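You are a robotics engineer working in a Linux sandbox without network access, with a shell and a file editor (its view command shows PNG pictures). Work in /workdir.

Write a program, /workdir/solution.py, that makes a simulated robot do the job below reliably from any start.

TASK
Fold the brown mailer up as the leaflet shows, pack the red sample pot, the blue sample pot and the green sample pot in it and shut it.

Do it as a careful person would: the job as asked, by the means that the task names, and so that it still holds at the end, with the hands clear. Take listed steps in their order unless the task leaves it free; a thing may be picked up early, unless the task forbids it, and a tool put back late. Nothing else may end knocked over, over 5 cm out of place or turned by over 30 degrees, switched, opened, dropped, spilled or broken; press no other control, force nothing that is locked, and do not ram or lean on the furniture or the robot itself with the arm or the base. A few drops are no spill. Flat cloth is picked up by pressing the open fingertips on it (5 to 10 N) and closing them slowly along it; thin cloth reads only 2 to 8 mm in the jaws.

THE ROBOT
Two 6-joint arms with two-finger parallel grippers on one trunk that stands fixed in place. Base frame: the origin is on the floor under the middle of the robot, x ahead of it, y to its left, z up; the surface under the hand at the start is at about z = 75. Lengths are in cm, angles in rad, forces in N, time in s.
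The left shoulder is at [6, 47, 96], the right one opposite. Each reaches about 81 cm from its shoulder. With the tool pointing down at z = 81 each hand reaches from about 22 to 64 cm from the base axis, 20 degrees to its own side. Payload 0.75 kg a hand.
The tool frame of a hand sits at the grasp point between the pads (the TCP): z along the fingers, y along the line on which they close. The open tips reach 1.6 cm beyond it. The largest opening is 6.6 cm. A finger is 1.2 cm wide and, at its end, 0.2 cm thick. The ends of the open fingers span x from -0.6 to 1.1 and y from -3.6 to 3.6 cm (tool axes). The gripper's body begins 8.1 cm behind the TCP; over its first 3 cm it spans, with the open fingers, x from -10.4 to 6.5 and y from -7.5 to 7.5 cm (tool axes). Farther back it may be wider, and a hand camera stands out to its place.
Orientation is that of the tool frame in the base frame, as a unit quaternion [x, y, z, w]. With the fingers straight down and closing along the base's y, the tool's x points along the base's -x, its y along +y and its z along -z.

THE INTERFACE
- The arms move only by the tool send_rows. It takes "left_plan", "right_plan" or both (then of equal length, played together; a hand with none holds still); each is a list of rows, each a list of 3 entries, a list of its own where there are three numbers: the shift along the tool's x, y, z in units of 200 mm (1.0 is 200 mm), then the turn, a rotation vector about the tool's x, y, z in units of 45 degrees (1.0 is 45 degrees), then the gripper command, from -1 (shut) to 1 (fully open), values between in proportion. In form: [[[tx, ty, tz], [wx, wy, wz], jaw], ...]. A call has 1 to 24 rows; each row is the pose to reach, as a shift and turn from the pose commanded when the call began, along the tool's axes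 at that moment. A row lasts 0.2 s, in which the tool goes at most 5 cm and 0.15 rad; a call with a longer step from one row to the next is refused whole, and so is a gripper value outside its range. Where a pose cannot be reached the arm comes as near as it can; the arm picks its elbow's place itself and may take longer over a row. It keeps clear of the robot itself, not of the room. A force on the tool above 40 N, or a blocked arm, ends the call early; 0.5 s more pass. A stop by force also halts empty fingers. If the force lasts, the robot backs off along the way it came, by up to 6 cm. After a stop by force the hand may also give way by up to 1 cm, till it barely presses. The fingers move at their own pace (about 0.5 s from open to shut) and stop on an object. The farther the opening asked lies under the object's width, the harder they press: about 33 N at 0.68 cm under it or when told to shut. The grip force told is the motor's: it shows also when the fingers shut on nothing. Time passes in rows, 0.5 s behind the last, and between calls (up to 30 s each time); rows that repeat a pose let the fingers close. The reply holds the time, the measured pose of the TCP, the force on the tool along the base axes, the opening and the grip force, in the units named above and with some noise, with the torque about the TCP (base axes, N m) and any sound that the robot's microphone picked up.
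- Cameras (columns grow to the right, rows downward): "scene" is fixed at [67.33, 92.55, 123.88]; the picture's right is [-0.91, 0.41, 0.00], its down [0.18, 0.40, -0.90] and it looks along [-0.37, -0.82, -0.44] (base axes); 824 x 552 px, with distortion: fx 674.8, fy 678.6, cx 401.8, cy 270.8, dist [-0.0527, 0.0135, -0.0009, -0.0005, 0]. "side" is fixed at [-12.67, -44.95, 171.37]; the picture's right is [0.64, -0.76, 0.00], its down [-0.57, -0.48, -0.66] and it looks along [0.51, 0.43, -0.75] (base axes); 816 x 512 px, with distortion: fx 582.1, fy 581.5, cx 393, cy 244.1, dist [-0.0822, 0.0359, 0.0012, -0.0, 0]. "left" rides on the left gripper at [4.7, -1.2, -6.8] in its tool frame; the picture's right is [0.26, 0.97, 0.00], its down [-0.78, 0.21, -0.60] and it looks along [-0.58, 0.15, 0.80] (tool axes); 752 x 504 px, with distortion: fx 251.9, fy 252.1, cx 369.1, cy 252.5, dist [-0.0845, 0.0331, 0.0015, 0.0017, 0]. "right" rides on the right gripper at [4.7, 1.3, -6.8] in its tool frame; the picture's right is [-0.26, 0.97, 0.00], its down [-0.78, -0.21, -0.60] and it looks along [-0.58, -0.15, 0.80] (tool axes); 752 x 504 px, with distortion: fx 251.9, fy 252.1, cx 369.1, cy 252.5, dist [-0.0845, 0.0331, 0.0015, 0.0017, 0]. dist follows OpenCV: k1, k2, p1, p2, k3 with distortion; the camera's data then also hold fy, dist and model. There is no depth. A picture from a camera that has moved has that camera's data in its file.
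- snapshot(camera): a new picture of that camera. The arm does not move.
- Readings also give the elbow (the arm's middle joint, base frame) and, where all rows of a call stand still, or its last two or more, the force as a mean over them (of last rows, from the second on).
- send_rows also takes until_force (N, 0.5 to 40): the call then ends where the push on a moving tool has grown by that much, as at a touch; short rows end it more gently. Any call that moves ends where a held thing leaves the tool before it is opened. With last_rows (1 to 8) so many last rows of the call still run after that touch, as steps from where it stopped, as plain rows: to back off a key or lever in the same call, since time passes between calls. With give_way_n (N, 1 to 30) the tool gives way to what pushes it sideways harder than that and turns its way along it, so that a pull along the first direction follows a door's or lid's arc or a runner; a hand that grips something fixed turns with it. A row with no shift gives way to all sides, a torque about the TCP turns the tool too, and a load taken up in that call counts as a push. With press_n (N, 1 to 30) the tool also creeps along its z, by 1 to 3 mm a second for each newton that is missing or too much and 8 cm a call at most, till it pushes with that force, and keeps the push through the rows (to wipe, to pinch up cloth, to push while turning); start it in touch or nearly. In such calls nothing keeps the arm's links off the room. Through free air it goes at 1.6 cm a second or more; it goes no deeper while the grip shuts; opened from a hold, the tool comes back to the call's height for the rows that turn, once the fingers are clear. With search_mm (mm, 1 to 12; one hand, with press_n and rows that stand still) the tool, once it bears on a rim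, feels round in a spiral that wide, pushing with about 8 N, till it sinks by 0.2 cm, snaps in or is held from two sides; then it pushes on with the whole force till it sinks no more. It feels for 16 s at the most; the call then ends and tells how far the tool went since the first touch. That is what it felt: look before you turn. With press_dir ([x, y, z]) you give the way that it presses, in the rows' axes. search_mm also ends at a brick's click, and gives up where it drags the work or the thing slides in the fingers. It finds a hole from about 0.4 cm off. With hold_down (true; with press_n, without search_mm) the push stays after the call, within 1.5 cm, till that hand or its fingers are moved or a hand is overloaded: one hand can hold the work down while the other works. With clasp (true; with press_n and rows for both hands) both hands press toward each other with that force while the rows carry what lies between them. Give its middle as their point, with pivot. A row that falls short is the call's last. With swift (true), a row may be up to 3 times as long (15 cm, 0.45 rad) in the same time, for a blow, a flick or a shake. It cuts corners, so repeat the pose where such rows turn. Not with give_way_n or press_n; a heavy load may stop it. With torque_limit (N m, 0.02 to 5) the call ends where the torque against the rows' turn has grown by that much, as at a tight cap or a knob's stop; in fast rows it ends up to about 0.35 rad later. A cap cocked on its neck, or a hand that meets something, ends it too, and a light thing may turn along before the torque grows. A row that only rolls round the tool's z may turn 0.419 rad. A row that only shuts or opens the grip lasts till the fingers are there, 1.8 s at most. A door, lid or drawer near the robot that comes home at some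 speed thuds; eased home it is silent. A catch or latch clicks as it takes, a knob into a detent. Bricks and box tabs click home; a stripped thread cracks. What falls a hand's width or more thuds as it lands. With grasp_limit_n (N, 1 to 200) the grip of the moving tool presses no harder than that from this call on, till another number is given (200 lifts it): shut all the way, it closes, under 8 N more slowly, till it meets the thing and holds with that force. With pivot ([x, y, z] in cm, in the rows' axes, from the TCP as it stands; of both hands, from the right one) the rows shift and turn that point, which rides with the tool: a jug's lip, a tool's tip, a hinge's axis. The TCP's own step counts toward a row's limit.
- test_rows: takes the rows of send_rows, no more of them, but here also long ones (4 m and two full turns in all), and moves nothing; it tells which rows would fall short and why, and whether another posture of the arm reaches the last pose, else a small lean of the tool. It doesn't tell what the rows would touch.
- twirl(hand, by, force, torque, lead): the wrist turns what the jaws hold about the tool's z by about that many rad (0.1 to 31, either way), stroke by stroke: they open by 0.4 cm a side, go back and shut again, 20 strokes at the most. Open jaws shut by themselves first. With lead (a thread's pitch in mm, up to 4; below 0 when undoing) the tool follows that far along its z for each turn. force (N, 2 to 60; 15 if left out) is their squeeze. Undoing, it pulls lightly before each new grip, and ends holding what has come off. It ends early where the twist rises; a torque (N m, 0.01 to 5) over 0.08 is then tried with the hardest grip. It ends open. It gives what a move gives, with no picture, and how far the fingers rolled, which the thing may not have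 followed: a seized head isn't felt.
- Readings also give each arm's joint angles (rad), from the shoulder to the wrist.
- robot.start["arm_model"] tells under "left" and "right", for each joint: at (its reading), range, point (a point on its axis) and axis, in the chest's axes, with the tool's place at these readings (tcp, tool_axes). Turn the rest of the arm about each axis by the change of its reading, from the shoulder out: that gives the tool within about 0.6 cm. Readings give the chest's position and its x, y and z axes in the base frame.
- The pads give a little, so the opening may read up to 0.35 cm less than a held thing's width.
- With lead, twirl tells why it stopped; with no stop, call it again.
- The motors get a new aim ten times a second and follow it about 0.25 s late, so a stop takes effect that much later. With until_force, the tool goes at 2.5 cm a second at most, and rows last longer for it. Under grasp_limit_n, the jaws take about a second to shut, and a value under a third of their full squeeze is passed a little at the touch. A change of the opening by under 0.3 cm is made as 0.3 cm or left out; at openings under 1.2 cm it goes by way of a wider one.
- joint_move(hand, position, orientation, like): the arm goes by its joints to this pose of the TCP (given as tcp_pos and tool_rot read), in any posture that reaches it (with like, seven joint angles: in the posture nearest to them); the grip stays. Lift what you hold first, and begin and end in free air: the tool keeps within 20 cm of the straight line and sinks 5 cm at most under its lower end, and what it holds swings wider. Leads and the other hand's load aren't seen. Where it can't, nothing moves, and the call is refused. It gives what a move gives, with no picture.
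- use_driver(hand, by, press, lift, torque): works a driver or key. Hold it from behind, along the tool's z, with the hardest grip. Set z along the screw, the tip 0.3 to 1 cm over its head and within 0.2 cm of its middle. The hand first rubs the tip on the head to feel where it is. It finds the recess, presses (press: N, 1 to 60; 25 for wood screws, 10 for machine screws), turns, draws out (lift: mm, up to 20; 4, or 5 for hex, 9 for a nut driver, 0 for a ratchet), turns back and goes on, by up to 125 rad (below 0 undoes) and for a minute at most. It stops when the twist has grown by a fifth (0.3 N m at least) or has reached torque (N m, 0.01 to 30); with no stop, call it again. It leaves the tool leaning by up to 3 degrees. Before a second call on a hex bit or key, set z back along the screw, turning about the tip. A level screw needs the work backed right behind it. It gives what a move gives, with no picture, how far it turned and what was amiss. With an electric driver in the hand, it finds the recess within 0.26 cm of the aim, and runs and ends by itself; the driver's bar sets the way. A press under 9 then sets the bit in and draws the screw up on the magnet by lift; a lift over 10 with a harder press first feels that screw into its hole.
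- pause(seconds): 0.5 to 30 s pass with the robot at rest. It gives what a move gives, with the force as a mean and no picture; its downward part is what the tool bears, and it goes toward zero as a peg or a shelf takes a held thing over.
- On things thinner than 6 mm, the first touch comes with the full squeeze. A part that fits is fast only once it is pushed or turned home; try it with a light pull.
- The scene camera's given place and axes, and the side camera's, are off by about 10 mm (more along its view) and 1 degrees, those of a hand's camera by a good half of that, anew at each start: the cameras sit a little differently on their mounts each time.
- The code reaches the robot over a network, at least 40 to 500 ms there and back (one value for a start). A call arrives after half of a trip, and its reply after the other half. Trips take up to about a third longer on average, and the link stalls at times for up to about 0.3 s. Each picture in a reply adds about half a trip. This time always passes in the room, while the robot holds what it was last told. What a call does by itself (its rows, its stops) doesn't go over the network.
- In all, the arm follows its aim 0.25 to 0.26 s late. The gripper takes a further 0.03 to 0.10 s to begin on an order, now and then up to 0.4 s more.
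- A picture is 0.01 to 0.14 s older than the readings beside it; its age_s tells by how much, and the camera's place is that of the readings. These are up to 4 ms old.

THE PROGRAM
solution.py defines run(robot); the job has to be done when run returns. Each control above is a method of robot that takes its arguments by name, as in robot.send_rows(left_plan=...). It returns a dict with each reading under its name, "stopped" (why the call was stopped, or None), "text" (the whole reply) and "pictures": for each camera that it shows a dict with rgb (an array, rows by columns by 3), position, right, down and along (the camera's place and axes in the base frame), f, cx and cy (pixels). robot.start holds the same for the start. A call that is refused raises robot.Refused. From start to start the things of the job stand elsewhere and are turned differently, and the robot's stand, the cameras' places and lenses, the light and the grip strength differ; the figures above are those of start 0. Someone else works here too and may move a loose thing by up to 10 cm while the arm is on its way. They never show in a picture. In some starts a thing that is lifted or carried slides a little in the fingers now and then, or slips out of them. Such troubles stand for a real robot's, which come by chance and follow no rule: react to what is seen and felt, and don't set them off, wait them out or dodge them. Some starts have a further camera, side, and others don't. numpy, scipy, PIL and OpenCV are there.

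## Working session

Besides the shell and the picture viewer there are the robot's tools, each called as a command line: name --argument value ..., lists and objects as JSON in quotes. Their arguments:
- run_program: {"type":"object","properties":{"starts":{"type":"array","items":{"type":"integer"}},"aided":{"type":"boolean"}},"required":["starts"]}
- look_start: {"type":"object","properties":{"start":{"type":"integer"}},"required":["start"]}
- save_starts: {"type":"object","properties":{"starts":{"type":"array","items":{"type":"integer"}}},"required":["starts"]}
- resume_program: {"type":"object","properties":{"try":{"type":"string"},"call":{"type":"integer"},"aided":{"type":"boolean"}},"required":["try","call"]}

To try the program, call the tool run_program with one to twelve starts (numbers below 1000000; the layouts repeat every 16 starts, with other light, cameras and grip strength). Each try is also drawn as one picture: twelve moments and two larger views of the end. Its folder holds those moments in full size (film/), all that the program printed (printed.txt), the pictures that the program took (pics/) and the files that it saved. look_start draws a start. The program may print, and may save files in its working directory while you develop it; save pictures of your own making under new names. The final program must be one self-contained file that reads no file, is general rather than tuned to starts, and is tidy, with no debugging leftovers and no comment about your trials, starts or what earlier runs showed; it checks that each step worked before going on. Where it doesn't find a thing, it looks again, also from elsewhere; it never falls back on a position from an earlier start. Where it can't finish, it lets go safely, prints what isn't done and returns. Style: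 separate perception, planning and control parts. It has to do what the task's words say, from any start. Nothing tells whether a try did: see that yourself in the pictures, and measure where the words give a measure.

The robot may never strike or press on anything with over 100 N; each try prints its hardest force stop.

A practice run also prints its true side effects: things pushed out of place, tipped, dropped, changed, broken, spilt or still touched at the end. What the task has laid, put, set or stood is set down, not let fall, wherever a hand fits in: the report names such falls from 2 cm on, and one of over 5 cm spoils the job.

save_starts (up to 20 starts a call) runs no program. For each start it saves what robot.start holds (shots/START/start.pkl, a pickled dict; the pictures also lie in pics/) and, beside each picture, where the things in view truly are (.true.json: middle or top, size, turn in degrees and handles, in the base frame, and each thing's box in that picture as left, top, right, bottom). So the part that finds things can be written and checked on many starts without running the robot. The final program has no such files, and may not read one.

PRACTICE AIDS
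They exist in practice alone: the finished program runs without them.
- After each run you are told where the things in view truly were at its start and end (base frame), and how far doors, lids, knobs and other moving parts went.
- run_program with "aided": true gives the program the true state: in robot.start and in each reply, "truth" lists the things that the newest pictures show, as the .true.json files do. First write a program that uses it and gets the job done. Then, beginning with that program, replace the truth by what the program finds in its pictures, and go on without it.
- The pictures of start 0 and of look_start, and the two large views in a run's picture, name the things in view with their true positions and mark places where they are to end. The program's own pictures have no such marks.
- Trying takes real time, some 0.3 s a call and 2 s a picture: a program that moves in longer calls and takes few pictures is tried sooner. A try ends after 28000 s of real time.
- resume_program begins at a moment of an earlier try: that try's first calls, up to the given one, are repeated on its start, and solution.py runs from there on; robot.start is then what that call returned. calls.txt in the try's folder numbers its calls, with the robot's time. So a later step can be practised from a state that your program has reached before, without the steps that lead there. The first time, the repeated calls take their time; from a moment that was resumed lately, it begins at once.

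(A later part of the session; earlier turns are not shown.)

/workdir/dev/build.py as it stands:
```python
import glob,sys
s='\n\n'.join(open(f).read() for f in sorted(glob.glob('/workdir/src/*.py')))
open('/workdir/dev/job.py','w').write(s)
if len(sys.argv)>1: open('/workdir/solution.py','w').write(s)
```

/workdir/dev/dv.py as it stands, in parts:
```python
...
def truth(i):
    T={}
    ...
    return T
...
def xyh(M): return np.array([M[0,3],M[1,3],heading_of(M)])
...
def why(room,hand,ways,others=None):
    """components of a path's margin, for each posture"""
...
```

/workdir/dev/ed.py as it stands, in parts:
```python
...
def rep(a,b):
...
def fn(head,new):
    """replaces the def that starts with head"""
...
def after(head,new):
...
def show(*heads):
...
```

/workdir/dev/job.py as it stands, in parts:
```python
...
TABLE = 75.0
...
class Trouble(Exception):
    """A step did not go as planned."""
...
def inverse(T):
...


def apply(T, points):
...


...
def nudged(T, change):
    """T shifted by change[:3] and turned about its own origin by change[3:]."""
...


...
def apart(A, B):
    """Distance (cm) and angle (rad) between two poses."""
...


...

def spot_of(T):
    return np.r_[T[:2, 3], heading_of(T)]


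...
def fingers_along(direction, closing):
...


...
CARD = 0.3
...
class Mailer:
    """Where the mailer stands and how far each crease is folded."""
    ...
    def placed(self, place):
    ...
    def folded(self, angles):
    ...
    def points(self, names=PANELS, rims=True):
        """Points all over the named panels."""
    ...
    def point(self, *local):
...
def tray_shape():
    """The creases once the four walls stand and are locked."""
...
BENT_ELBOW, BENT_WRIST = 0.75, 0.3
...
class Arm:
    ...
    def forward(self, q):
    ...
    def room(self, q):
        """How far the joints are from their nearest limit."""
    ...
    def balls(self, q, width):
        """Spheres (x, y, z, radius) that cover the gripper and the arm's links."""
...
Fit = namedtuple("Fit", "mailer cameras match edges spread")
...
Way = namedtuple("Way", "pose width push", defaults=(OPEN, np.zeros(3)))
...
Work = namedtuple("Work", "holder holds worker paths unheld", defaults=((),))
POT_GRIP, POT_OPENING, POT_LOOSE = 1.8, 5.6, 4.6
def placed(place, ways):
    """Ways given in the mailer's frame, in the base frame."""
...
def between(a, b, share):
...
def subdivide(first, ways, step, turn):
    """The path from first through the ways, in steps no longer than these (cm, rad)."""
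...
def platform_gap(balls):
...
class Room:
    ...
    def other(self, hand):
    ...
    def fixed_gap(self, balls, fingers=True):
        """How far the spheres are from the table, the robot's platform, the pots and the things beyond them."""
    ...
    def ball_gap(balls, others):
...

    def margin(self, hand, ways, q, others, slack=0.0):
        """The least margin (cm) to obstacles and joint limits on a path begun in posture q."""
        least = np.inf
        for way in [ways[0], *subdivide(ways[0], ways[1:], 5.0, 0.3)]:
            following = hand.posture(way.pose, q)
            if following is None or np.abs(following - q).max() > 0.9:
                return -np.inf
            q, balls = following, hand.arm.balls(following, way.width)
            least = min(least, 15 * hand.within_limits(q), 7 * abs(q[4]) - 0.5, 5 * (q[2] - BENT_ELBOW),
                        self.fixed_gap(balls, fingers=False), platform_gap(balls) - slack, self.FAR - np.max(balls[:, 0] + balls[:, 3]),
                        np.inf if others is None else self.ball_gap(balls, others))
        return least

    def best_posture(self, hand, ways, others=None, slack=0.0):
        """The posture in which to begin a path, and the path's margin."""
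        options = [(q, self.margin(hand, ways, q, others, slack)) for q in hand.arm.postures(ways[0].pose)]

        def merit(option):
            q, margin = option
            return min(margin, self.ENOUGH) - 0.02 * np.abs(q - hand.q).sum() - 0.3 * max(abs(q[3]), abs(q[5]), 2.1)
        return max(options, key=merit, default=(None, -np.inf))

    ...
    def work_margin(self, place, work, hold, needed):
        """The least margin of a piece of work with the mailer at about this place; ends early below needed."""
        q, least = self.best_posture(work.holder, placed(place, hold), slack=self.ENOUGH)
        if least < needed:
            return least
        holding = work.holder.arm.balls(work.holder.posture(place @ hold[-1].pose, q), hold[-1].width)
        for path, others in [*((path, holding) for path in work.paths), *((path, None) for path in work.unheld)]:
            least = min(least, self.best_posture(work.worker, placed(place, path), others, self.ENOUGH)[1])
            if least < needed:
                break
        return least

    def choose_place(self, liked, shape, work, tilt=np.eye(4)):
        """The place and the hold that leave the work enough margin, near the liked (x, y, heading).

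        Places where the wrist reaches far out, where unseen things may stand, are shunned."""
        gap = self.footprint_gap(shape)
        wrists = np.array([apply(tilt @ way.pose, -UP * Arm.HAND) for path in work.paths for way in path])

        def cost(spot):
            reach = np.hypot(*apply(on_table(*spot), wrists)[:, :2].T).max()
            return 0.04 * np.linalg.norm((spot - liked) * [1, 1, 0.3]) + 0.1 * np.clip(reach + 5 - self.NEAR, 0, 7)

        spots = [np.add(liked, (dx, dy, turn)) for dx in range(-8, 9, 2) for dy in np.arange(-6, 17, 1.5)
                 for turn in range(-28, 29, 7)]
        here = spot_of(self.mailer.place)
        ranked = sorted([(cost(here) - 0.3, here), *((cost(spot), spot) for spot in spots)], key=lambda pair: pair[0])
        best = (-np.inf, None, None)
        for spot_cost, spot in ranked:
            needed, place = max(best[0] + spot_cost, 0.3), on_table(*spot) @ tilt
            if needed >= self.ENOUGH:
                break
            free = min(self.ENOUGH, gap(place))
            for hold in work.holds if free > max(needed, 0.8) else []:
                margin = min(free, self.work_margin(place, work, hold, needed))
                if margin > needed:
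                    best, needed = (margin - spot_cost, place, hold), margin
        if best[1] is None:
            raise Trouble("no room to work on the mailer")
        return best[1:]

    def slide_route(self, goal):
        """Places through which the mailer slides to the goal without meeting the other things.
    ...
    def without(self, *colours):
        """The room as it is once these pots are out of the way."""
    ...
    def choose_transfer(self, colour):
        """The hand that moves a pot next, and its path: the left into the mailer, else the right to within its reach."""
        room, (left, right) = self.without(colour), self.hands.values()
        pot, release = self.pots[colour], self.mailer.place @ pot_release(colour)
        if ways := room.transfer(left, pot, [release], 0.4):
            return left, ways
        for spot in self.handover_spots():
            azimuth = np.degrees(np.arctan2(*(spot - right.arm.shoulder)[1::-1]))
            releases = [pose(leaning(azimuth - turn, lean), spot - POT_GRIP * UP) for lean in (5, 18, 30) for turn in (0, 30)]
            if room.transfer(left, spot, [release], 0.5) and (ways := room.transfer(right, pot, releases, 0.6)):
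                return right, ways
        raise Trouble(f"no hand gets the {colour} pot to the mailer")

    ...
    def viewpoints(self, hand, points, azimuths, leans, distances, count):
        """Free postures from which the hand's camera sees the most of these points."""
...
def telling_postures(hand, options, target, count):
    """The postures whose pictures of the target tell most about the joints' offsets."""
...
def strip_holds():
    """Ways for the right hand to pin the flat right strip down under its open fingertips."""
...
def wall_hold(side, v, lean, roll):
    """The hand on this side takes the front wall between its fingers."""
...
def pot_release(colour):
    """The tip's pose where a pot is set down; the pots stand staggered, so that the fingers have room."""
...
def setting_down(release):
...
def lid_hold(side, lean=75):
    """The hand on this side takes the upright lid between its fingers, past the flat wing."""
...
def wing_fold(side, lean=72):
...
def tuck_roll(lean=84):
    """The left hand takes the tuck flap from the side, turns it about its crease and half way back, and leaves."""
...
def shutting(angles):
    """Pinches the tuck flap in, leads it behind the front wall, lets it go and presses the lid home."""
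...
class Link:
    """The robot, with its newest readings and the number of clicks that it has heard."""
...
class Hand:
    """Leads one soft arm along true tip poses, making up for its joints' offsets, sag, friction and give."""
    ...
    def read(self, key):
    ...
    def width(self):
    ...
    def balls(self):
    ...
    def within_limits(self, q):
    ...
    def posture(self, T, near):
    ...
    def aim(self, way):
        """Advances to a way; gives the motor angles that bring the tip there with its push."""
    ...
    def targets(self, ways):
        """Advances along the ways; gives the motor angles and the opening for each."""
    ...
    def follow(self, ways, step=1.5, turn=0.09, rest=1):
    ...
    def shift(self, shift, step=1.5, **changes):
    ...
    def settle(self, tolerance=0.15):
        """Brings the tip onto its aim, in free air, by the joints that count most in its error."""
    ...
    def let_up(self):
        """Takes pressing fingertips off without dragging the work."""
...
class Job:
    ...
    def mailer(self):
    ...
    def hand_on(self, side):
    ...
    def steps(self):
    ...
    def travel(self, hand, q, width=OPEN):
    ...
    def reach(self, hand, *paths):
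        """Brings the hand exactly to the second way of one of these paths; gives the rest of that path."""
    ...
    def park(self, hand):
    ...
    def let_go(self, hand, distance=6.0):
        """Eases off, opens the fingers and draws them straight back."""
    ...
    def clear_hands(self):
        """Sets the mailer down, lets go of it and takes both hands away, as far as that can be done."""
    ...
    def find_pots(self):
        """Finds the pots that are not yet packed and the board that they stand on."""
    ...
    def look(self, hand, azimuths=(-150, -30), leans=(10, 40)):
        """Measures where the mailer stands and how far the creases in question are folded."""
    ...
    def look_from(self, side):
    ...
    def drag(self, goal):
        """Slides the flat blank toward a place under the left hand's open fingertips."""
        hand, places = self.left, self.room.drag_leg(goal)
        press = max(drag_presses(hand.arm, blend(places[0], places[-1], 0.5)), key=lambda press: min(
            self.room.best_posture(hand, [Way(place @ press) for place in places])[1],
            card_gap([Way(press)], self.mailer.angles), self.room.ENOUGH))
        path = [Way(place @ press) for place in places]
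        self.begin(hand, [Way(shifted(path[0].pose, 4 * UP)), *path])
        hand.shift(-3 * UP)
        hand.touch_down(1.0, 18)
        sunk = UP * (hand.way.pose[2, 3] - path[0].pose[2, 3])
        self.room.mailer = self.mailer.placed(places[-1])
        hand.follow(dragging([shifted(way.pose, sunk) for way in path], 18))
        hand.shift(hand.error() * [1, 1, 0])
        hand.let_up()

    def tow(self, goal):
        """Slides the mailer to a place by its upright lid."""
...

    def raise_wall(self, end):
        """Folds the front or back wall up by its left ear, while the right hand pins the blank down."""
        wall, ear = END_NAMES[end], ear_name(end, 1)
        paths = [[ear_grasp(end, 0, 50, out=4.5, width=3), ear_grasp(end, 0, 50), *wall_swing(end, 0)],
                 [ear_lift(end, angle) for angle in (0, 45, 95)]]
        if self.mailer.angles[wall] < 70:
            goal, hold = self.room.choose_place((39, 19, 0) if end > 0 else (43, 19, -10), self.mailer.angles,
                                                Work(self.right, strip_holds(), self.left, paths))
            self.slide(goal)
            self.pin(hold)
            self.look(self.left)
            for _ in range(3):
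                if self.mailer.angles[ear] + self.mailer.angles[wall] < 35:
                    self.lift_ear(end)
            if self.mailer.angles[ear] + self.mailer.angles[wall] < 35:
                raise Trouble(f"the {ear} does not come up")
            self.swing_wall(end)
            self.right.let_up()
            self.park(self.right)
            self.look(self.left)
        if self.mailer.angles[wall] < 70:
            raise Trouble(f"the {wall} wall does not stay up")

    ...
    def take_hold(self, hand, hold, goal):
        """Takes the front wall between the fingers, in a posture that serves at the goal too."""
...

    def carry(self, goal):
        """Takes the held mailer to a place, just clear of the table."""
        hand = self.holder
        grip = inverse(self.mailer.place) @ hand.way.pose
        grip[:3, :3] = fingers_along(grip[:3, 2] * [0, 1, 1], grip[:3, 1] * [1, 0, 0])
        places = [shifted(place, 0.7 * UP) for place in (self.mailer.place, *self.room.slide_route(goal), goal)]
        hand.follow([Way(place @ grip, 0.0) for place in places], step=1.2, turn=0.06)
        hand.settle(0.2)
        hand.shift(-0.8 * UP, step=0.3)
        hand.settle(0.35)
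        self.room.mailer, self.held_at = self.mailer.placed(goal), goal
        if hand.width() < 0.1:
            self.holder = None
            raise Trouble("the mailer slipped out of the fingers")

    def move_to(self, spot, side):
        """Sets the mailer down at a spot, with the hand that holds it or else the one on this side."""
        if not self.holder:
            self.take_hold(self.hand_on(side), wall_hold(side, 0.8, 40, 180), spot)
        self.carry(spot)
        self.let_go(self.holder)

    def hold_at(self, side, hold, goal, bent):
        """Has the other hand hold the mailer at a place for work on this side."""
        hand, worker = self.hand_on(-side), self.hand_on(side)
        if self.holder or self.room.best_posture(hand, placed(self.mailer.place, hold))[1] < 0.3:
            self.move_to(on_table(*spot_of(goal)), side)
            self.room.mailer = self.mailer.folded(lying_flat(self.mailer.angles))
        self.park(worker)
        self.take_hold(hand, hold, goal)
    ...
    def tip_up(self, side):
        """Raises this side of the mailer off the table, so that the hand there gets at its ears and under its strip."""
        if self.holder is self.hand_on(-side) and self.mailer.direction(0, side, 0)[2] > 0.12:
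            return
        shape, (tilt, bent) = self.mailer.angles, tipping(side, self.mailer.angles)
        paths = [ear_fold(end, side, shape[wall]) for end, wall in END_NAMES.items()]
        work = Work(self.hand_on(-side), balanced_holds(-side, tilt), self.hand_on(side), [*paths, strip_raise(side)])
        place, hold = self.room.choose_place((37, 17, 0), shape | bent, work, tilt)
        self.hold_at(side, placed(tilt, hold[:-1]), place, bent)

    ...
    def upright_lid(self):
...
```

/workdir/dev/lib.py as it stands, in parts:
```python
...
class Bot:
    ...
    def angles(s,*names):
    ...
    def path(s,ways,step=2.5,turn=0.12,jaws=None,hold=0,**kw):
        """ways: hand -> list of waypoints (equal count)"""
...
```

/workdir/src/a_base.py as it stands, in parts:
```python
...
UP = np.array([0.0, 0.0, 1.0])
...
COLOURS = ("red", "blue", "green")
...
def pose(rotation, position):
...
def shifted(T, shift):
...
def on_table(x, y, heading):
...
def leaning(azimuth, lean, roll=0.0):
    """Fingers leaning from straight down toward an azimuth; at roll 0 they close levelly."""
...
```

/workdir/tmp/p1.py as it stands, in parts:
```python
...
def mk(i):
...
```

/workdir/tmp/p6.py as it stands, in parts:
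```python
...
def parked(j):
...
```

```bash
cd /workdir && cat > tmp/p7.py <<'E'
import sys; sys.path.insert(0,'/workdir/tmp')
from p6 import *
j=mk(4); parked(j); j.room.mailer=Mailer(on_table(38,16,0),tray_shape())
print(j.room.pots, j.room.board)
unheld = [setting_down(pot_release(c)) for c in COLOURS]
work = Work(j.right, [wing_fold(-1)], j.left, [tuck_roll(), wing_fold(1)], [*unheld, shutting(tray_shape() | {"tuck": 72})])
place,hold=j.room.without(*COLOURS).choose_place((37,max(17,j.room.board[:,1].max()+17),5),j.mailer.angles,work); j.room.mailer=j.mailer.placed(place)
print(xyh(place))
R=j.room.without(*COLOURS); pot=j.room.pots['green']
for h in (j.left,j.right):
    az=np.degrees(np.arctan2(*(pot - h.arm.shoulder)[1::-1]))
    print(h.name,az,np.linalg.norm((pot-h.arm.shoulder)[:2]))
    for lean in (0,10,20,30,40):
        T=pose(leaning(az,lean),pot-POT_GRIP*UP); ways=[Way(shifted(T,r*UP),POT_OPENING) for r in (6,0,8)]
        print(lean,R.best_posture(h,ways)[1])
E
python3 tmp/p7.py; python3 tmp/p6.py 4; python3 - <<'E'
import sys; sys.path.insert(0,'/workdir/dev')
from dv import *
for i in range(16):
    T=truth(i); print(i,T['brown mailer']['centre'][:2],T['brown mailer']['yaw']+90,[T[c+' sample pot']['centre'][:2] for c in COLOURS])
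E
sed -n 1,30p src/a_base.py
```

```text
{'red': array([ 44.7, -11.2,  78.9]), 'blue': array([50. , -5.8, 78.9]), 'green': array([55.2, -0.5, 78.9])} [[ 62.32  -0.38]
 [ 55.19   6.62]
 [ 37.68 -11.22]
 [ 44.81 -18.22]]
[33.   17.62 12.  ]
left -43.99283565103253 68.38779130809826
0 -inf
10 -inf
20 -inf
30 -0.15991711626956173
40 1.487422967213774
right 43.38393334931426 67.69704572579221
0 -inf
10 -inf
20 -inf
30 0.24685070569787193
40 1.7540834304268271
4 [33.   17.62 12.  ] m1.2 1s r:r2[32.  0.] r:l2 b:r2[34.  0.] b:l2 no hand gets the green pot to the mailer
0 [29.0, 29.6] -30.0 [[24.1, -0.9], [31.6, -1.0], [39.1, -1.2]]
1 [33.2, 17.3] -18.0 [[36.7, -25.7], [35.0, -18.4], [33.2, -11.1]]
2 [34.0, 26.7] -1.0 [[35.1, -16.3], [35.7, -8.8], [36.3, -1.3]]
3 [41.7, 22.1] 0.0 [[27.2, -13.0], [34.6, -12.2], [42.1, -11.4]]
4 [30.0, 18.4] 65.0 [[44.7, -11.2], [50.0, -5.8], [55.2, -0.5]]
5 [30.9, 19.9] -2.0 [[28.1, -14.1], [35.6, -14.1], [43.1, -14.2]]
6 [42.1, 24.4] 3.0 [[30.0, -5.5], [37.4, -6.3], [44.9, -7.1]]
7 [40.5, 14.2] 36.0 [[38.6, -16.9], [34.4, -23.1], [30.2, -29.3]]
8 [41.7, 24.4] 39.0 [[28.3, 0.1], [35.7, -0.6], [43.2, -1.3]]
9 [32.8, 16.7] 29.0 [[28.0, -11.3], [35.5, -11.8], [43.0, -12.2]]
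10 [26.6, 32.2] -11.0 [[33.6, -3.0], [33.0, -10.4], [32.4, -17.9]]
11 [36.1, 9.7] 10.0 [[37.0, -18.7], [44.4, -18.1], [51.9, -17.4]]
12 [37.7, 11.9] 7.0 [[27.1, -22.8], [34.6, -22.5], [42.1, -22.1]]
13 [28.3, 8.8] 32.0 [[28.0, -35.4], [25.9, -28.2], [23.8, -21.0]]
14 [30.0, 16.7] 5.0 [[39.6, -12.5], [47.1, -13.1], [54.6, -13.7]]
15 [39.4, 14.7] 43.0 [[27.4, -15.1], [34.9, -16.3], [42.3, -17.5]]
"""Folds the brown mailer, packs the three sample pots in it and shuts it.

Lengths are in cm, forces in N, and angles in degrees (joint angles in rad).
The parts are: geometry, models, perception, planning, control and the job itself.
"""
import re
from collections import namedtuple
from contextlib import suppress
from copy import copy
from functools import partial

import cv2
import numpy as np
from scipy.optimize import least_squares
from scipy.sparse.csgraph import dijkstra
from scipy.spatial import cKDTree
from scipy.spatial.distance import cdist
from scipy.spatial.transform import Rotation

TABLE = 75.0
UP = np.array([0.0, 0.0, 1.0])
HANDS = ("left", "right")
COLOURS = ("red", "blue", "green")


class Trouble(Exception):
    """A step did not go as planned."""


# ======================================================================================
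```

```bash
cd /workdir && cat > tmp/e1.py <<'E'
import sys; sys.path.insert(0,'/workdir/dev')
from ed import *
rep('''            releases = [pose(leaning(azimuth - turn, lean), spot - POT_GRIP * UP) for lean in (5, 18, 30) for turn in (0, 30)]''','''            releases = [pose(leaning(azimuth - turn, lean), spot - POT_GRIP * UP)
                        for lean in (5, 18, 30, 42) for turn in (0, 30)]''')
rep('''        hand.let_up()
        self.look_from(1)
        if self.mailer.angles["lid"] < 82:''','''        hand.let_up()
        self.look(hand, (-110, -50), (60, 72))
        if self.mailer.angles["lid"] < 83:''')
show('def raise_wall')
E
python3 tmp/e1.py; python3 dev/build.py; cat dev/dv.py | head -40; sed -n 80,235p src/b_model.py | grep -n "def \|^class \|^[A-Z_, ]* = "
```

```text
    def raise_wall(self, end):
        """Folds the front or back wall up by its left ear, while the right hand pins the blank down."""
        wall, ear = END_NAMES[end], ear_name(end, 1)
        paths = [[ear_grasp(end, 0, 50, out=4.5, width=3), ear_grasp(end, 0, 50), *wall_swing(end, 0)],
                 [ear_lift(end, angle) for angle in (0, 45, 95)]]
        if self.mailer.angles[wall] < 70:
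            goal, hold = self.room.choose_place((39, 19, 0) if end > 0 else (43, 19, -10), self.mailer.angles,
                                                Work(self.right, strip_holds(), self.left, paths))
            self.slide(goal)
            self.pin(hold)
            self.look(self.left)
            for _ in range(3):
                if self.mailer.angles[ear] + self.mailer.angles[wall] < 35:
                    self.lift_ear(end)
            if self.mailer.angles[ear] + self.mailer.angles[wall] < 35:
                raise Trouble(f"the {ear} does not come up")
            self.swing_wall(end)
            self.right.let_up()
            self.park(self.right)
            self.look(self.left)
        if self.mailer.angles[wall] < 70:
            raise Trouble(f"the {wall} wall does not stay up")

"""development helpers"""
import sys,pickle,json,glob,time,os
sys.path.insert(0,'/workdir/dev')
from job import *
np.set_printoptions(precision=2,suppress=True,linewidth=170)
def start(i): return pickle.load(open(f'/workdir/shots/{i}/start.pkl','rb'))
def truth(i):
    T={}
    for f in glob.glob(f'/workdir/shots/{i}/pics/*.true.json'):
        for t in json.load(open(f))['things']: T[t['name']]=t
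    return T
def true_place(t): return on_table(*t['centre'][:2],t['yaw']+90)
def xyh(M): return np.array([M[0,3],M[1,3],heading_of(M)])
def montage(ims,cols,width,path='/workdir/tmp/m.png'):
    ims=[cv2.resize(np.clip(i,0,255).astype(np.uint8),(width,int(width*ims[0].shape[0]/ims[0].shape[1])),interpolation=cv2.INTER_AREA) for i in ims]
    while len(ims)%cols: ims.append(ims[0]*0)
    cv2.imwrite(path,np.vstack([np.hstack(ims[i:i+cols]) for i in range(0,len(ims),cols)])[...,::-1])
def draw(v,m,cam=None,wire=True):
    cam=v.camera if cam is None else cam
    im=np.ascontiguousarray(np.clip(v.rgb*min(2.5,150/v.white),0,255).astype(np.uint8))
    if wire:
        for n,p in PANELS.items():
            c=in_front(apply(inverse(cam)@m.frames[n],at_height(p.corners,0)))
            if len(c)>2: cv2.polylines(im,[np.round(v.project(c,np.eye(4))*8).astype(np.int32)],True,(0,200,255),1,cv2.LINE_AA,3)
    _,W,p,n=outline(v,m,cam); e,ok=card_edges(v,p,n,3)
    for q,o in zip(p,ok): cv2.circle(im,tuple((q*8).astype(int)),9,(0,255,0) if o else (255,0,0),-1,cv2.LINE_AA,3)
    return im
def near(ways,angles,lim=0.8,rmin=0.0):
    """closest panel per gripper part"""
    m=Mailer(np.eye(4),angles); trees={n:cKDTree(m.points([n])) for n in PANELS}; out=[]
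    for i,w in enumerate(ways):
        b=gripper_balls(w.pose,w.width); k=np.arange(len(b)); parts={'f+':(GRIPPER[:,4]>0)&(b[:,3]>rmin),'f-':(GRIPPER[:,4]<0)&(b[:,3]>rmin),'rail':(k>=FINGER_BALLS)&(k<FINGER_BALLS+14),'cam':(k>=FINGER_BALLS+14)&(k<FINGER_BALLS+18),'dum':(k>=FINGER_BALLS+18)&(k<FINGER_BALLS+23),'wr':k>=FINGER_BALLS+23}
        s=[f'{p}/{n}:{g:.1f}' for p,sel in parts.items() for n,t in trees.items() if (g:=(t.query(b[sel,:3])[0]-b[sel,3]).min()-0.15)<lim]
        if s: print(i,*s)
def why(room,hand,ways,others=None):
    """components of a path's margin, for each posture"""
    for q in hand.arm.postures(ways[0].pose):
        c=np.full(5,99.); q0=q; msg=''
        for i,way in enumerate([ways[0],*subdivide(ways[0],ways[1:],5.0,0.3)]):
            f=hand.posture(way.pose,q)
3:    def placed(self, place):
6:    def folded(self, angles):
9:    def carrying(self, name, angles):
13:    def points(self, names=PANELS, rims=True):
18:    def point(self, *local):
21:    def direction(self, *local):
24:    def strip(self, side):
29:    def rolled(self, side):
34:def crease_moment(angle, length):
39:def strip_shape(side, outer, inner):
45:def tray_shape():
53:def lying_flat(angles):
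59:TIP = pose(np.eye(3), [0.44, 0.0, 1.6])
60:OPEN = 6.6
61:JOINTS = [0, 1, 3, 4, 5, 6]
62:BENT_ELBOW, BENT_WRIST = 0.75, 0.3
63:PLATFORM_FRONT, PLATFORM_TOP = 18.0, 83.3
66:class Arm:
68:    UPPER, FORE, HAND = np.array([5.955, 0, 30.0]), 30.0, 19.97
69:    TIGHTEST_ELBOW = 2.72
71:    def __init__(self, start, name):
78:    def chain(self, q):
92:    def forward(self, q):
95:    def room(self, q):
99:    def postures(self, T):
109:        W = (rot_z(yaw) @ rot_y(lift + bend + crook)).T @ T[:3, :3]
114:    def balls(self, q, width):
120:    def extent(self, q):
126:def make_gripper():
141:GRIPPER = make_gripper()
142:FINGER_BALLS = np.count_nonzero(GRIPPER[:, 4])
145:def gripper_balls(T, width):
149:def out_of_sight(eye, points, balls):
```

```bash
cd /workdir && cat > dev/dry.py <<'E'
"""kinematic dry run of the whole job: python3 dev/dry.py seed layouts..."""
import sys,traceback; sys.path.insert(0,'/workdir/tmp')
from p1 import *
import job
S={}
def caller(n=2):
    f=sys._getframe(n); out=[]
    while f and len(out)<3:
        if f.f_code.co_filename.endswith('job.py') and f.f_code.co_name not in('follow','change','shift','play','attempt'): out.append(f.f_code.co_name)
        f=f.f_back
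    return '<'.join(out)
def setq(h,q,w=None):
    h.link.reply[h.name+'_joint angles']=list(np.insert(q-h.offsets,2,0))
    if w is not None: h.link.reply[h.name+'_grip_width']=w
def audit(h,q,w):
    j=S['j']; b=h.arm.balls(q,w); R=j.room
    g={'arms':R.ball_gap(b,R.other(h).balls()),'plat':platform_gap(b),'table':(b[:,2]-b[:,3]-TABLE)[b[:,3]>1].min(),'lim':10*h.within_limits(q),'far':72-np.max(b[:,0]+b[:,3])}
    for k,v in g.items():
        if v<0.0:
            key=(k,h.name[0],caller(3)); S['bad'][key]=min(S['bad'].get(key,9),round(float(v),1))
def play(h,ways,**k):
    st=(h.q,h.loaded,h.way,h.drift); h.targets(ways); h.q,h.loaded,h.way,h.drift=st
    for i,w in enumerate(ways):
        h.aim(w)
        if i%2==0: audit(h,h.q,w.width)
    S['t']+=0.2*len(ways)+0.7
    w=ways[-1].width
    if w<0.05: w=3.7 if 'pot' in caller() else 0.5 if 'wing' in caller() else 0.2
    setq(h,h.q,w)
def jump(h,q):
    S['t']+=2.5; h.q=h.loaded=q; h.way=Way(h.arm.forward(q),h.way.width); setq(h,q)
job.Hand.play=play; job.Hand.jump=jump
def wait(l,s): S['t']+=s
job.Link.wait=wait
job.Hand.touch_down=lambda h,d,f: h.shift(-UP*d,push=-UP*f)
job.Job.view=lambda j,h: None
job.Job.spot_pot=lambda j,v,c,n,h: True
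job.Job.mailer_stays=lambda j,h: True
job.find_board=lambda v,p: S['board']
def recog(view,guesses,hinges,freedom):
    m=guesses[0]; c=S['rng']; k=S.pop('err',0.3)
    a=m.angles|{n:m.angles[n]+c.normal()*2 for n in hinges if 'ear' in n or 'outer' in n or 'inner' in n}
    p=nudged(m.place,np.r_[c.normal(size=2)*k,0,0,0,c.normal()*0.04*k])
    return Fit(Mailer(p,a),[],1,200,{})
job.recognise=recog
def calibrate(j):
    for h in j.hands.values(): j.park(h)
    for h in (j.right,j.left):
        options=j.room.viewpoints(h,j.mailer.points()[::20],(-150,50) if h is j.left else (0,130),(0,50),(26,34),80)
        for q in telling_postures(h,options,j.mailer.point(4,0,0),5): j.travel(h,q)
        j.park(h)
    for h in j.hands.values(): h.calibrate(np.radians(S['rng'].normal(size=6)*[1.2,0.7,0.7,3,1.5,3]))
    j.room.pots,j.room.board={},None
job.Job.calibrate=calibrate
_fp=job.Job.find_pots
def fp(j):
    if not j.room.pots: j.room.pots=dict(S['pots'])
    _fp(j)
job.Job.find_pots=fp
_drag=job.Job.drag
def drag(j,g):
    p=j.mailer.place; _drag(j,g); S['err']=0.04*apart(p,j.mailer.place)[0]+0.1; S['n']+='d'
job.Job.drag=drag
_tow=job.Job.tow
def tow(j,g): _tow(j,g); S['n']+='t'; S['err']=0.2
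job.Job.tow=tow
_roll=job.Job.roll_strip
def roll(j,s): _roll(j,s); j.link.clicks+=2*(S['rng'].uniform()<0.5)
job.Job.roll_strip=roll
_press=job.Job.press_strip
def press(j,s): j.link.clicks+=2; _press(j,s)
job.Job.press_strip=press
def dry(i,seed):
    j=mk(i); j.link.reply=dict(j.link.reply); S.update(j=j,bad={},t=0,n='',rng=np.random.default_rng(seed*100+i),pots=dict(j.room.pots),board=j.room.board); j.room.pots={}; j.room.board=None
    out=[]; t0=time.process_time()
    for k,(name,step) in enumerate(j.steps()):
        for count in range(3):
            try:
                if count and j.room.board is not None: j.look(j.left); j.find_pots()
                step(); break
            except Trouble as e:
                tb=traceback.extract_tb(e.__traceback__); out.append(f'  s{k} {e} '+'>'.join(t.name for t in tb[1:-1])+f' at {xyh(j.mailer.place).round(0)}')
                pickle.dump(j,open(f'/workdir/tmp/dry{i}.pkl','wb')) if len(out)==1 else None
                j.clear_hands()
        else: out.append('  GAVE UP'); break
    print(i,f"t={S['t']:.0f} cpu={time.process_time()-t0:.0f}",S['n'],' '.join(f'{k[0]}/{k[1]}/{k[2]}:{v}' for k,v in S['bad'].items()),*('\n'+o for o in out),flush=True)
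if __name__=='__main__':
    for i in map(int,sys.argv[2:]): dry(i,int(sys.argv[1]))
E
export OMP_NUM_THREADS=1 OPENBLAS_NUM_THREADS=1; (timeout 550 python3 dev/dry.py 0 0 1 2 3 4 5 6 7 > tmp/d0.txt 2>&1 &  timeout 550 python3 dev/dry.py 0 8 9 10 11 12 13 14 15 > tmp/d1.txt 2>&1; wait); cat tmp/d0.txt tmp/d1.txt | cut -c1-300
```

```text
0 t=1186 cpu=46 ddt  
  s10 the right arm cannot follow its path pack>make_room>move_to>carry>follow>play>targets at [37. 16.  1.]
1 t=1208 cpu=17 dddt 
2 t=224 cpu=6 d  
  s3 the left arm has no room for its path raise_wall>slide>tow>tow>reach at [34. 29.  1.] 
  s3 the left arm has no room for its path raise_wall>slide>tow>tow>reach at [34. 28.  0.] 
  s3 the left arm has no room for its path raise_wall>slide>tow>tow>reach at [34. 28.  1.] 
  GAVE UP
3 t=1128 cpu=17 dt 
4 t=584 cpu=8 dddddt  
  s6 the left arm has no room for its path lock_side>lower_side>hold_at>take_hold>reach at [35. 14. 10.] 
  s6 the left arm has no room for its path lock_side>lower_side>hold_at>take_hold>reach at [35. 14. 11.] 
  s6 the left arm has no room for its path lock_side>lower_side>hold_at>take_hold>reach at [35. 14. 11.] 
  GAVE UP
5 t=1140 cpu=20 dt 
6 t=520 cpu=7 dt  
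  s6 the left arm has no room for its path lock_side>lower_side>hold_at>take_hold>reach at [35. 14. 10.] 
  s6 the left arm has no room for its path lock_side>lower_side>hold_at>take_hold>reach at [35. 15. 10.] 
  s6 the left arm has no room for its path lock_side>lower_side>hold_at>take_hold>reach at [36. 14. 11.] 
  GAVE UP
7 t=566 cpu=10 ddddt  
  s6 the left arm has no room for its path lock_side>lower_side>hold_at>take_hold>reach at [35. 14. 10.] 
  s6 the left arm has no room for its path lock_side>lower_side>hold_at>take_hold>reach at [35. 14. 10.] 
  s6 the left arm has no room for its path lock_side>lower_side>hold_at>take_hold>reach at [34. 14. 11.] 
  GAVE UP
8 t=574 cpu=49 dddd  
  s3 the left arm cannot follow its path raise_wall>slide>tow>tow>let_go>draw_back>shift>follow>play>targets at [ 41.  28. -17.] 
  s6 the left arm has no room for its path lock_side>lower_side>hold_at>take_hold>reach at [33. 17. 10.] 
  s6 the left arm has no room for its path lock_side>lower_side>hold_at>take_hold>reach at [33. 17. 11.] 
  s6 the left arm has no room for its path lock_side>lower_side>hold_at>take_hold>reach at [33. 18. 11.] 
  GAVE UP
9 t=1161 cpu=18 ddt 
10 t=528 cpu=7 ddt  
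  s6 the left arm has no room for its path lock_side>lower_side>hold_at>take_hold>reach at [33. 16. 10.] 
  s6 the left arm has no room for its path lock_side>lower_side>hold_at>take_hold>reach at [33. 16.  9.] 
  s6 the left arm has no room for its path lock_side>lower_side>hold_at>take_hold>reach at [33. 16.  8.] 
  GAVE UP
11 t=517 cpu=10 dt  
  s6 the left arm has no room for its path lock_side>lower_side>hold_at>take_hold>reach at [35. 14. 10.] 
  s6 the left arm has no room for its path lock_side>lower_side>hold_at>take_hold>reach at [35. 14. 11.] 
  s6 the left arm has no room for its path lock_side>lower_side>hold_at>take_hold>reach at [35. 14. 10.] 
  GAVE UP
12 t=494 cpu=8 t  
  s6 the left arm has no room for its path lock_side>lower_side>hold_at>take_hold>reach at [35. 14. 10.] 
  s6 the left arm has no room for its path lock_side>lower_side>hold_at>take_hold>reach at [35. 15. 11.] 
  s6 the left arm has no room for its path lock_side>lower_side>hold_at>take_hold>reach at [35. 15. 11.] 
  GAVE UP
13 t=100 cpu=10   
  s2 the left arm has no room for its path raise_wall>slide>drag>drag at [28.  9. 32.] 
  s2 the left arm has no room for its path raise_wall>slide>drag>drag at [28.  9. 32.] 
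  s2 the left arm has no room for its path raise_wall>slide>drag>drag at [28.  9. 31.] 
  GAVE UP
14 t=528 cpu=8 ddt  
  s6 the left arm has no room for its path lock_side>lower_side>hold_at>take_hold>reach at [35. 14. 10.] 
  s6 the left arm has no room for its path lock_side>lower_side>hold_at>take_hold>reach at [35. 14. 10.] 
  s6 the left arm has no room for its path lock_side>lower_side>hold_at>take_hold>reach at [35. 14. 10.] 
  GAVE UP
15 t=1154 cpu=19 ddt  
  s6 the left arm has no room for its path lock_side>lower_side>hold_at>take_hold>reach at [35. 14. 10.] 
  s6 the left arm has no room for its path lock_side>lower_side>hold_at>take_hold>reach at [35. 15.  9.]
```

```bash
cd /workdir && sed -n 37,60p dev/dv.py; python3 - <<'E'
import sys; sys.path.insert(0,'dev')
from ed import *
show('def tipping','def approach','def wall_hold','def balanced_holds','def aside_holds','def drag_presses','def dragging','def strip_holds','def card_gap','def lying_flat','def strip_roll','def roll_push')
E
python3 - <<'E'
s=open('/workdir/dev/dry.py').read()
s=s.replace("def dry(i,seed):","""_begin=job.Job.begin
def begin(j,h,*paths):
    try: return _begin(j,h,*paths)
    except Trouble as e:
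        if os.environ.get('WHY') and 'no room' in str(e):
            print('WHY',caller(),xyh(j.mailer.place))
            for p in paths: why(j.room,h,p,j.room.other(h).balls()); print('   -')
        raise
job.Job.begin=begin
def dry(i,seed):""")
s=s.replace("for count in range(3):","for count in range(int(os.environ.get('TRIES',3))):")
open('/workdir/dev/dry.py','w').write(s)
E
WHY=1 TRIES=1 python3 dev/dry.py 0 6 13 2 2>&1 | cut -c1-200
```

```text
    for q in hand.arm.postures(ways[0].pose):
        c=np.full(5,99.); q0=q; msg=''
        for i,way in enumerate([ways[0],*subdivide(ways[0],ways[1:],5.0,0.3)]):
            f=hand.posture(way.pose,q)
            if f is None or np.abs(f-q).max()>0.9: msg=f'breaks at {i}: {q} -> {hand.arm.postures(way.pose)}'; break
            q=f; b=hand.arm.balls(q,way.width)
            c=np.minimum(c,[15*hand.within_limits(q),7*abs(q[4])-0.5,room.fixed_gap(b,False),room.FAR-(b[:,0]+b[:,3]).max(),99 if others is None else room.ball_gap(b,others)])
        print('  ',hand.name,q0.round(1),'lim/sing/fixed/far/other',c.round(1),msg[:150])
def tipping(side, angles):
    """The motion that raises one side of the mailer, and the creases that the table bends on the other.

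    Ears that still stick out keep the outer wall under them flat."""
    if angles[part_name(-side, "outer")] > 45:
        return turn_about(np.array([0, -side * STRIP_HINGE, 0]), [side, 0, 0], TIPPED), {}
    return turn_about(np.array([0, -side * (STRIP_HINGE + WALL), 0]), [side, 0, 0], TIPPED), strip_shape(-side, 0, TIPPED)

def approach(way, distance):
    """A way and the one before it, from which the fingers come straight on."""
    return [way._replace(pose=shifted(way.pose, -distance * way.pose[:3, 2]), push=np.zeros(3)), way]

def wall_hold(side, v, lean, roll):
    """The hand on this side takes the front wall between its fingers."""
    return approach(Way(pose(leaning(-90 * side, lean, roll), [-HALF_DEPTH, v, 3.5]), 3.5), 5.5)

def balanced_holds(side, tilt):
    """Holds near the line about which the mailer balances, taken before it is tipped."""
    holds = [wall_hold(side, 0.8, 40, 180), wall_hold(side, 0.8, 35, 0)]
    return [placed(inverse(tilt), hold) + hold[-1:] for hold in holds]

def aside_holds(side):
    """Holds that leave the other side of the mailer free."""
    return [wall_hold(side, v * side, lean, 180) for v, lean in ((3, 35), (3, 42), (4, 24), (5.3, 10))]

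def drag_presses(arm, place):
    """Where two fingertips can turn the blank: on a side strip, whose narrow panels rub the table close to them.

    They stand across the arm, so that its softest joint lets both bear alike."""
    spots = [np.array([u, v, CARD]) for u in (0, -1.8) for v in (-15.9, 15.9)]
    rays = [apply(inverse(place), arm.shoulder) - spot for spot in spots]
    return [pose(leaning(np.degrees(np.arctan2(-ray[1], -ray[0])), 0), spot) for spot, ray in zip(spots, rays)]

def dragging(path, press):
    """The steps of fingertips that slide the blank along a path of tip poses (base frame).

    The blank only turns while it slides, so a turn on the spot is made with strokes to and fro."""
    poses = []
    for a, b in zip(path, path[1:]):
        distance, angle = apart(a, b)
        strokes = int(np.ceil(max(0, 35 * angle - distance - 1) / 5))
        count = int(max(distance / 0.7, 10 * strokes, angle / 0.04)) + 1
        for share in np.arange(1, count + 1) / count:
            T = blend(a, b, share)
            poses.append(shifted(T, T[:3, 0] * 1.25 * (1 - np.cos(2 * np.pi * strokes * share))))
    return [Way(T, OPEN, -press * UP) for T in poses]

def strip_holds():
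    """Ways for the right hand to pin the flat right strip down under its open fingertips."""
    return [[Way(pose(leaning(90, lean), [0, -v, z])) for z in (5, CARD)] for v, lean in ((19.5, 24), (20.5, 32))]

def card_gap(ways, angles):
    """How far the gripper, but for its fingertips, keeps from the mailer's raised panels."""
    card = Mailer(np.eye(4), angles).points()
    tree = cKDTree(np.vstack([card[card[:, 2] > 1], -100 * UP]))
    balls = np.vstack([gripper_balls(way.pose, way.width) for way in ways])
    return (tree.query(balls[:, :3])[0] - balls[:, 3])[balls[:, 3] > 0.6].min() - CARD / 2

def lying_flat(angles):
    """The creases of the strips that only the table has bent."""
    return {name: 0 for side in SIDE_NAMES if angles[part_name(side, "outer")] < 15 for name in strip_shape(side, 0, 0)}

def strip_roll(side, outer=53, inner=80):
    """Rolls a side strip, raised to these angles, over the ears and pinches it till its tabs lock."""
    upright = max(inner + 98 - outer, 135)
    ways = [roll_push(side, *station) for station in np.linspace((outer, inner), (90, upright), 4)]
    ways += [roll_push(side, 90, angle) for angle in (160, 180, 200, 215, 230, 245, 260, 270) if angle > upright + 4]
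    away = -on_inner_wall(side, outer, inner, 0, 0)[1]
    return [Way(shifted(ways[0].pose, shift), ways[0].width) for shift in (2 * away + 4 * UP, 1.2 * away)] + ways

def roll_push(side, outer, inner):
    """One fingertip pushes the inner wall over, while the other keeps outside the outer wall.

    At the end it must not press down, for the tabs ride over the base before they find their slots."""
    point, onward = on_inner_wall(side, outer, inner, 1.0, np.interp(inner, [190, 235, 270], [3.1, 4.3, 4.1]))
    point = point - onward * np.interp(inner, [80, 120, 180], [0.8, 0.2, 0])
    beyond = STRIP_HINGE + WALL * cos_sin(outer)[0] + np.interp(inner, [225, 250], [1.0, 0.2])
    width = max(beyond - point[1] * side, 1.4 if inner < 200 else 0)
    inward = np.interp(outer, [50, 90], [0, 2.2]) * np.interp(inner, [205, 230], [1, 0])
    down = np.interp(inner, [110, 190, 230, 255], [0, 3, 2.5, 0])
    return Way(pose(leaning(0, 20, 180), point + [0, side * width / 2, 0]), width, np.array([0, -side * inward, -down]))

WHY reach<take_hold<hold_at [35.02 14.39 10.  ]
   left [0.6 0.1 2.5 1.3 0.4 1.2] lim/sing/fixed/far/other [ 3.2  2.1  2.5 31.6 34.5] breaks at 3: [0.73 0.29 2.4  1.71 0.37 0.84] -> [array([0.8 , 0.23, 2.29, 0.81, 0.35, 1.81]), array([ 0.8 ,  0.23,
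   left [ 0.6  0.1  2.5 -1.8 -0.4 -1.9] lim/sing/fixed/far/other [ 3.2  2.1  2.5 31.6 34.5] breaks at 3: [ 0.73  0.29  2.4  -1.43 -0.37 -2.3 ] -> [array([0.8 , 0.23, 2.29, 0.81, 0.35, 1.81]), array([ 
   -
6 t=498 cpu=7 dt  
  s6 the left arm has no room for its path lock_side>lower_side>hold_at>take_hold>reach>begin at [35. 14. 10.] 
  GAVE UP
WHY drag<slide<raise_wall [28.3  8.8 32. ]
   left [ 1.1  0.2  2.3 -0.   0.7  0.6] lim/sing/fixed/far/other [ 5.7  3.  -1.8 24.1 31.8] 
   left [ 1.1  0.2  2.3  3.1 -0.7 -2.5] lim/sing/fixed/far/other [99. 99. 99. 99. 99.] breaks at 0: [ 1.05  0.15  2.34  3.14 -0.65 -2.52] -> [array([ 1.05,  0.15,  2.34, -0.  ,  0.65,  0.62]), array([
   -
13 t=78 cpu=4   
  s2 the left arm has no room for its path raise_wall>slide>drag>drag>begin at [28.  9. 32.] 
  GAVE UP
WHY reach<tow<slide [34.34 28.52  1.3 ]
   left [-0.5  0.5  1.9  1.1  1.6 -2.5] lim/sing/fixed/far/other [ 2.3  9.7  8.7 -1.5 52.2] 
   left [-0.5  0.5  1.9 -2.1 -1.6  0.7] lim/sing/fixed/far/other [ 1.3  9.7  8.7 -1.5 52.2] 
   -
   left [-0.4  0.4  1.9  1.   1.5 -2.4] lim/sing/fixed/far/other [ 3.5  8.8 10.6 -1.5 52.1] 
   left [-0.4  0.4  1.9 -2.2 -1.5  0.8] lim/sing/fixed/far/other [ 2.7  8.8 10.6 -1.5 52.1] 
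   -
   left [-0.5  0.7  1.9  1.1  1.7 -2.6] lim/sing/fixed/far/other [ 1.  10.4  6.9 -1.6 52.3] 
   left [-0.5  0.7  1.9 -2.  -1.7  0.6] lim/sing/fixed/far/other [ 0.7 10.7  6.9  9.4 54.3] breaks at 6: [-0.2   0.82  1.58 -1.87 -1.72  0.7 ] -> [array([-0.17,  0.97,  1.26,  1.27,  1.8 , -2.28]), ar
   -
2 t=202 cpu=3 d  
  s3 the left arm has no room for its path raise_wall>slide>tow>tow>reach>begin at [34. 29.  1.] 
  GAVE UP
```

```bash
cd /workdir && cat > tmp/e1.py <<'E'
import sys; sys.path.insert(0,'/workdir/dev')
from ed import *
fn('def margin(self','''
    def margin(self, hand, ways, q, others, slack=0.0):
        """The least margin (cm) to obstacles and joint limits on a path begun in posture q."""
        least, last, ahead = np.inf, ways[0], [ways[0], *subdivide(ways[0], ways[1:], 5.0, 0.3)]
        while ahead:
            following = hand.posture(ahead[0].pose, q)
            if following is None:
                return -np.inf
            if np.abs(following - q).max() > 0.6:
                if np.max(np.divide(apart(last.pose, ahead[0].pose), (1.5, 0.09))) < 1:
                    return -np.inf
                ahead.insert(0, between(last, ahead[0], 0.5))
                continue
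            q, last = following, ahead.pop(0)
            balls = hand.arm.balls(q, last.width)
            least = min(least, 15 * hand.within_limits(q), 7 * abs(q[4]) - 0.5, 5 * (q[2] - BENT_ELBOW),
                        self.fixed_gap(balls, fingers=False), platform_gap(balls) - slack,
                        self.FAR - np.max(balls[:, 0] + balls[:, 3]),
                        np.inf if others is None else self.ball_gap(balls, others))
        return least
''')
rep('''        q, least = self.best_posture(work.holder, placed(place, hold), slack=self.ENOUGH)
''','''        taking = [*placed(set_down(place), hold), Way(place @ hold[-1].pose, hold[-1].width)]
        q, least = self.best_posture(work.holder, taking, slack=self.ENOUGH)
''')
fn('def balanced_holds','''
def balanced_holds(side):
    """Holds near the line about which the tipped mailer balances."""
    return [wall_hold(side, 0.8, 40, 180), wall_hold(side, 0.8, 35, 0)]
''')
rep('balanced_holds(-side, tilt)','balanced_holds(-side)')
rep('self.hold_at(side, placed(tilt, hold[:-1]), place, bent)','self.hold_at(side, hold, place, bent)')
after('def spot_of','''
def set_down(place):
    """The place flat on the table under a tipped or lifted one."""
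    return on_table(*spot_of(place))
''')
import glob
for p in glob.glob('/workdir/src/[df]*.py'):
    s=open(p).read()
    for x in ('self.mailer.place','goal','tipped'): s=s.replace(f'on_table(*spot_of({x}))',f'set_down({x})')
    open(p,'w').write(s)
fn('def drag_presses','''
def drag_presses(arm, place):
    """Where two fingertips can turn the blank: on a side strip, whose narrow panels rub the table close to them.

    They stand across the arm, so that its softest joint lets both bear alike."""
    spots = [(np.array([u, v, CARD]), lean) for u, lean in ((0, 0), (-1.8, 0), (1.8, 0), (1.8, -14)) for v in (-15.9, 15.9)]
    shoulder = apply(inverse(place), arm.shoulder)
    return [pose(leaning(np.degrees(np.arctan2(*(spot - shoulder)[1::-1])), lean), spot) for spot, lean in spots]
''')
rep('''                                                Work(self.right, strip_holds(), self.left, paths))''','''                                                Work(self.right, strip_holds(), self.left, paths, towing))''')
rep('''        if self.mailer.angles[wall] < 70:
            goal, hold =''','''        towing = [lid_hold(1)] if self.mailer.angles["back"] > 60 else []
        if self.mailer.angles[wall] < 70:
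            goal, hold =''')
fn('def carry(self','''
    def carrying(self, goal):
        """The holder's path with the mailer to a place, just clear of the table."""
        grip = inverse(self.mailer.place) @ self.holder.way.pose
        grip[:3, :3] = fingers_along(grip[:3, 2] * [0, 1, 1], grip[:3, 1] * [1, 0, 0])
        return [Way(shifted(place, 0.7 * UP) @ grip, 0.0) for place in (self.mailer.place, *self.room.slide_route(goal), goal)]

    def carry(self, goal):
        hand = self.holder
        hand.follow(self.carrying(goal), step=1.2, turn=0.06)
        hand.settle(0.2)
        hand.shift(-0.8 * UP, step=0.3)
        hand.settle(0.35)
        self.room.mailer, self.held_at = self.mailer.placed(goal), goal
        if hand.width() < 0.1:
            self.holder = None
            raise Trouble("the mailer slipped out of the fingers")
''')
fn('def move_to(self','''
    def move_to(self, spot, side):
        """Sets the mailer down at a spot, with the hand that holds it or else the one on this side."""
        if self.holder and self.room.margin(self.holder, self.carrying(spot), self.holder.q, None) < -0.2:
            hand = self.holder
            self.carry(set_down(self.mailer.place))
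            self.let_go(hand)
            self.park(hand)
            self.look(self.left)
        if not self.holder:
            self.take_hold(self.hand_on(side), wall_hold(side, 0.8, 40, 180), spot)
        self.carry(spot)
        self.let_go(self.holder)
''')
E
python3 tmp/e1.py; python3 dev/build.py; cat > dev/dryall.sh <<'E'
export OMP_NUM_THREADS=1 OPENBLAS_NUM_THREADS=1; cd /workdir
(timeout 570 python3 dev/dry.py $1 0 1 2 3 4 5 6 7 > tmp/d0.txt 2>&1 &  timeout 570 python3 dev/dry.py $1 8 9 10 11 12 13 14 15 > tmp/d1.txt 2>&1; wait); cat tmp/d0.txt tmp/d1.txt | cut -c1-260
E
bash dev/dryall.sh 0
```

```text
0 t=1175 cpu=49 ddt 
1 t=1208 cpu=18 dddt 
2 t=1102 cpu=16 d  
  s3 the left arm cannot follow its path raise_wall>slide>tow>tow>let_go>draw_back>shift>follow>play>targets at [ 47.  26. -10.]
3 t=1128 cpu=18 dt 
4 t=1210 cpu=17 dddddt 
5 t=1140 cpu=21 dt 
6 t=1120 cpu=19 dt 
7 t=1211 cpu=18 ddddt 
8 t=1175 cpu=54 dddd  
  s3 the left arm cannot follow its path raise_wall>slide>tow>tow>let_go>draw_back>shift>follow>play>targets at [ 41.  28. -17.]
9 t=1158 cpu=18 ddt 
10 t=1093 cpu=14 ddt 
11 t=1163 cpu=18 dt 
12 t=1128 cpu=15 t 
13 t=1168 cpu=18 dt 
14 t=1172 cpu=17 ddt 
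15 t=1139 cpu=20 ddt 
```

```bash
cd /workdir && cat > tmp/e1.py <<'E'
import sys; sys.path.insert(0,'/workdir/dev')
from ed import *
fn('def draw_back(self','''
    def draw_back(self, distance):
        """Draws the fingers straight back by this distance, or as far as the arm can."""
        q, reached = self.q, np.zeros(3)
        for shift in np.outer(np.linspace(0, -distance, 9), self.way.pose[:3, 2]):
            following = self.posture(shifted(self.way.pose, shift), q)
            if following is None or np.abs(following - q).max() > 0.45:
                break
            q, reached = following, shift
        self.shift(reached)
''')
fn('def tow(self','''
    def tow(self, goal):
        """Slides the mailer to a place by its upright lid."""
        hand, places = self.left, self.room.slide_route(goal)
        holds = [lid_hold(1, lean) for lean in (75, 65, 85)]
        ways = self.reach(hand, *([*placed(self.upright_lid(), hold), *(Way(place @ hold[-1].pose, 0.0) for place in places),
                                   *placed(goal, hold[:1])] for hold in holds))
        if hand.grip() < 0.1:
            raise Trouble("the fingers missed the lid")
        self.room.mailer = self.mailer.placed(goal).folded({"back": 88})
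        hand.follow([Way(shifted(way.pose, 0.3 * UP), 0.0) for way in ways[:-1]], step=0.8, turn=0.04)
        hand.settle(0.2)
        hand.shift(-0.3 * UP)
        self.let_go(hand, 8.5)
''')
E
python3 tmp/e1.py; python3 dev/build.py; bash dev/dryall.sh 1
```

```text
0 t=1171 cpu=49 ddt 
1 t=1202 cpu=18 dddt 
2 t=1099 cpu=23 dt 
3 t=1115 cpu=16 dt 
4 t=1228 cpu=17 dddddt 
5 t=1113 cpu=23 dt 
6 t=1087 cpu=20 dt 
7 t=1186 cpu=17 ddddt 
8 t=1169 cpu=48 ddddt 
9 t=1157 cpu=21 ddt 
10 t=1119 cpu=14 ddt 
11 t=1177 cpu=19 dt 
12 t=1153 cpu=17 t 
13 t=1180 cpu=19 dt 
14 t=1141 cpu=18 dt 
15 t=1147 cpu=21 ddt 
```

```bash
cd /workdir && bash dev/dryall.sh 2
```

```text
0 t=1173 cpu=46 ddt  
  s3 the left arm cannot follow its path raise_wall>swing_wall>follow>play>targets at [ 39.  27. -27.]
1 t=911 cpu=18 dddt  
  s11 no hand gets the blue pot to the mailer pack at [35. 14. 11.] 
  s11 no hand gets the blue pot to the mailer pack at [35. 14. 12.] 
  s11 no hand gets the blue pot to the mailer pack at [35. 14. 12.] 
  GAVE UP
2 t=1113 cpu=18 dt 
3 t=1110 cpu=19 dt 
4 t=1216 cpu=16 dddddt 
5 t=1126 cpu=20 dt 
6 t=1080 cpu=18 dt 
7 t=1188 cpu=18 ddddt 
8 t=1170 cpu=46 ddddt 
9 t=1142 cpu=18 ddt 
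10 t=1123 cpu=15 ddt 
11 t=1142 cpu=18 dt 
12 t=1141 cpu=16 t 
13 t=1152 cpu=18 dt 
14 t=1132 cpu=18 dt 
15 t=1161 cpu=19 dddt 
```

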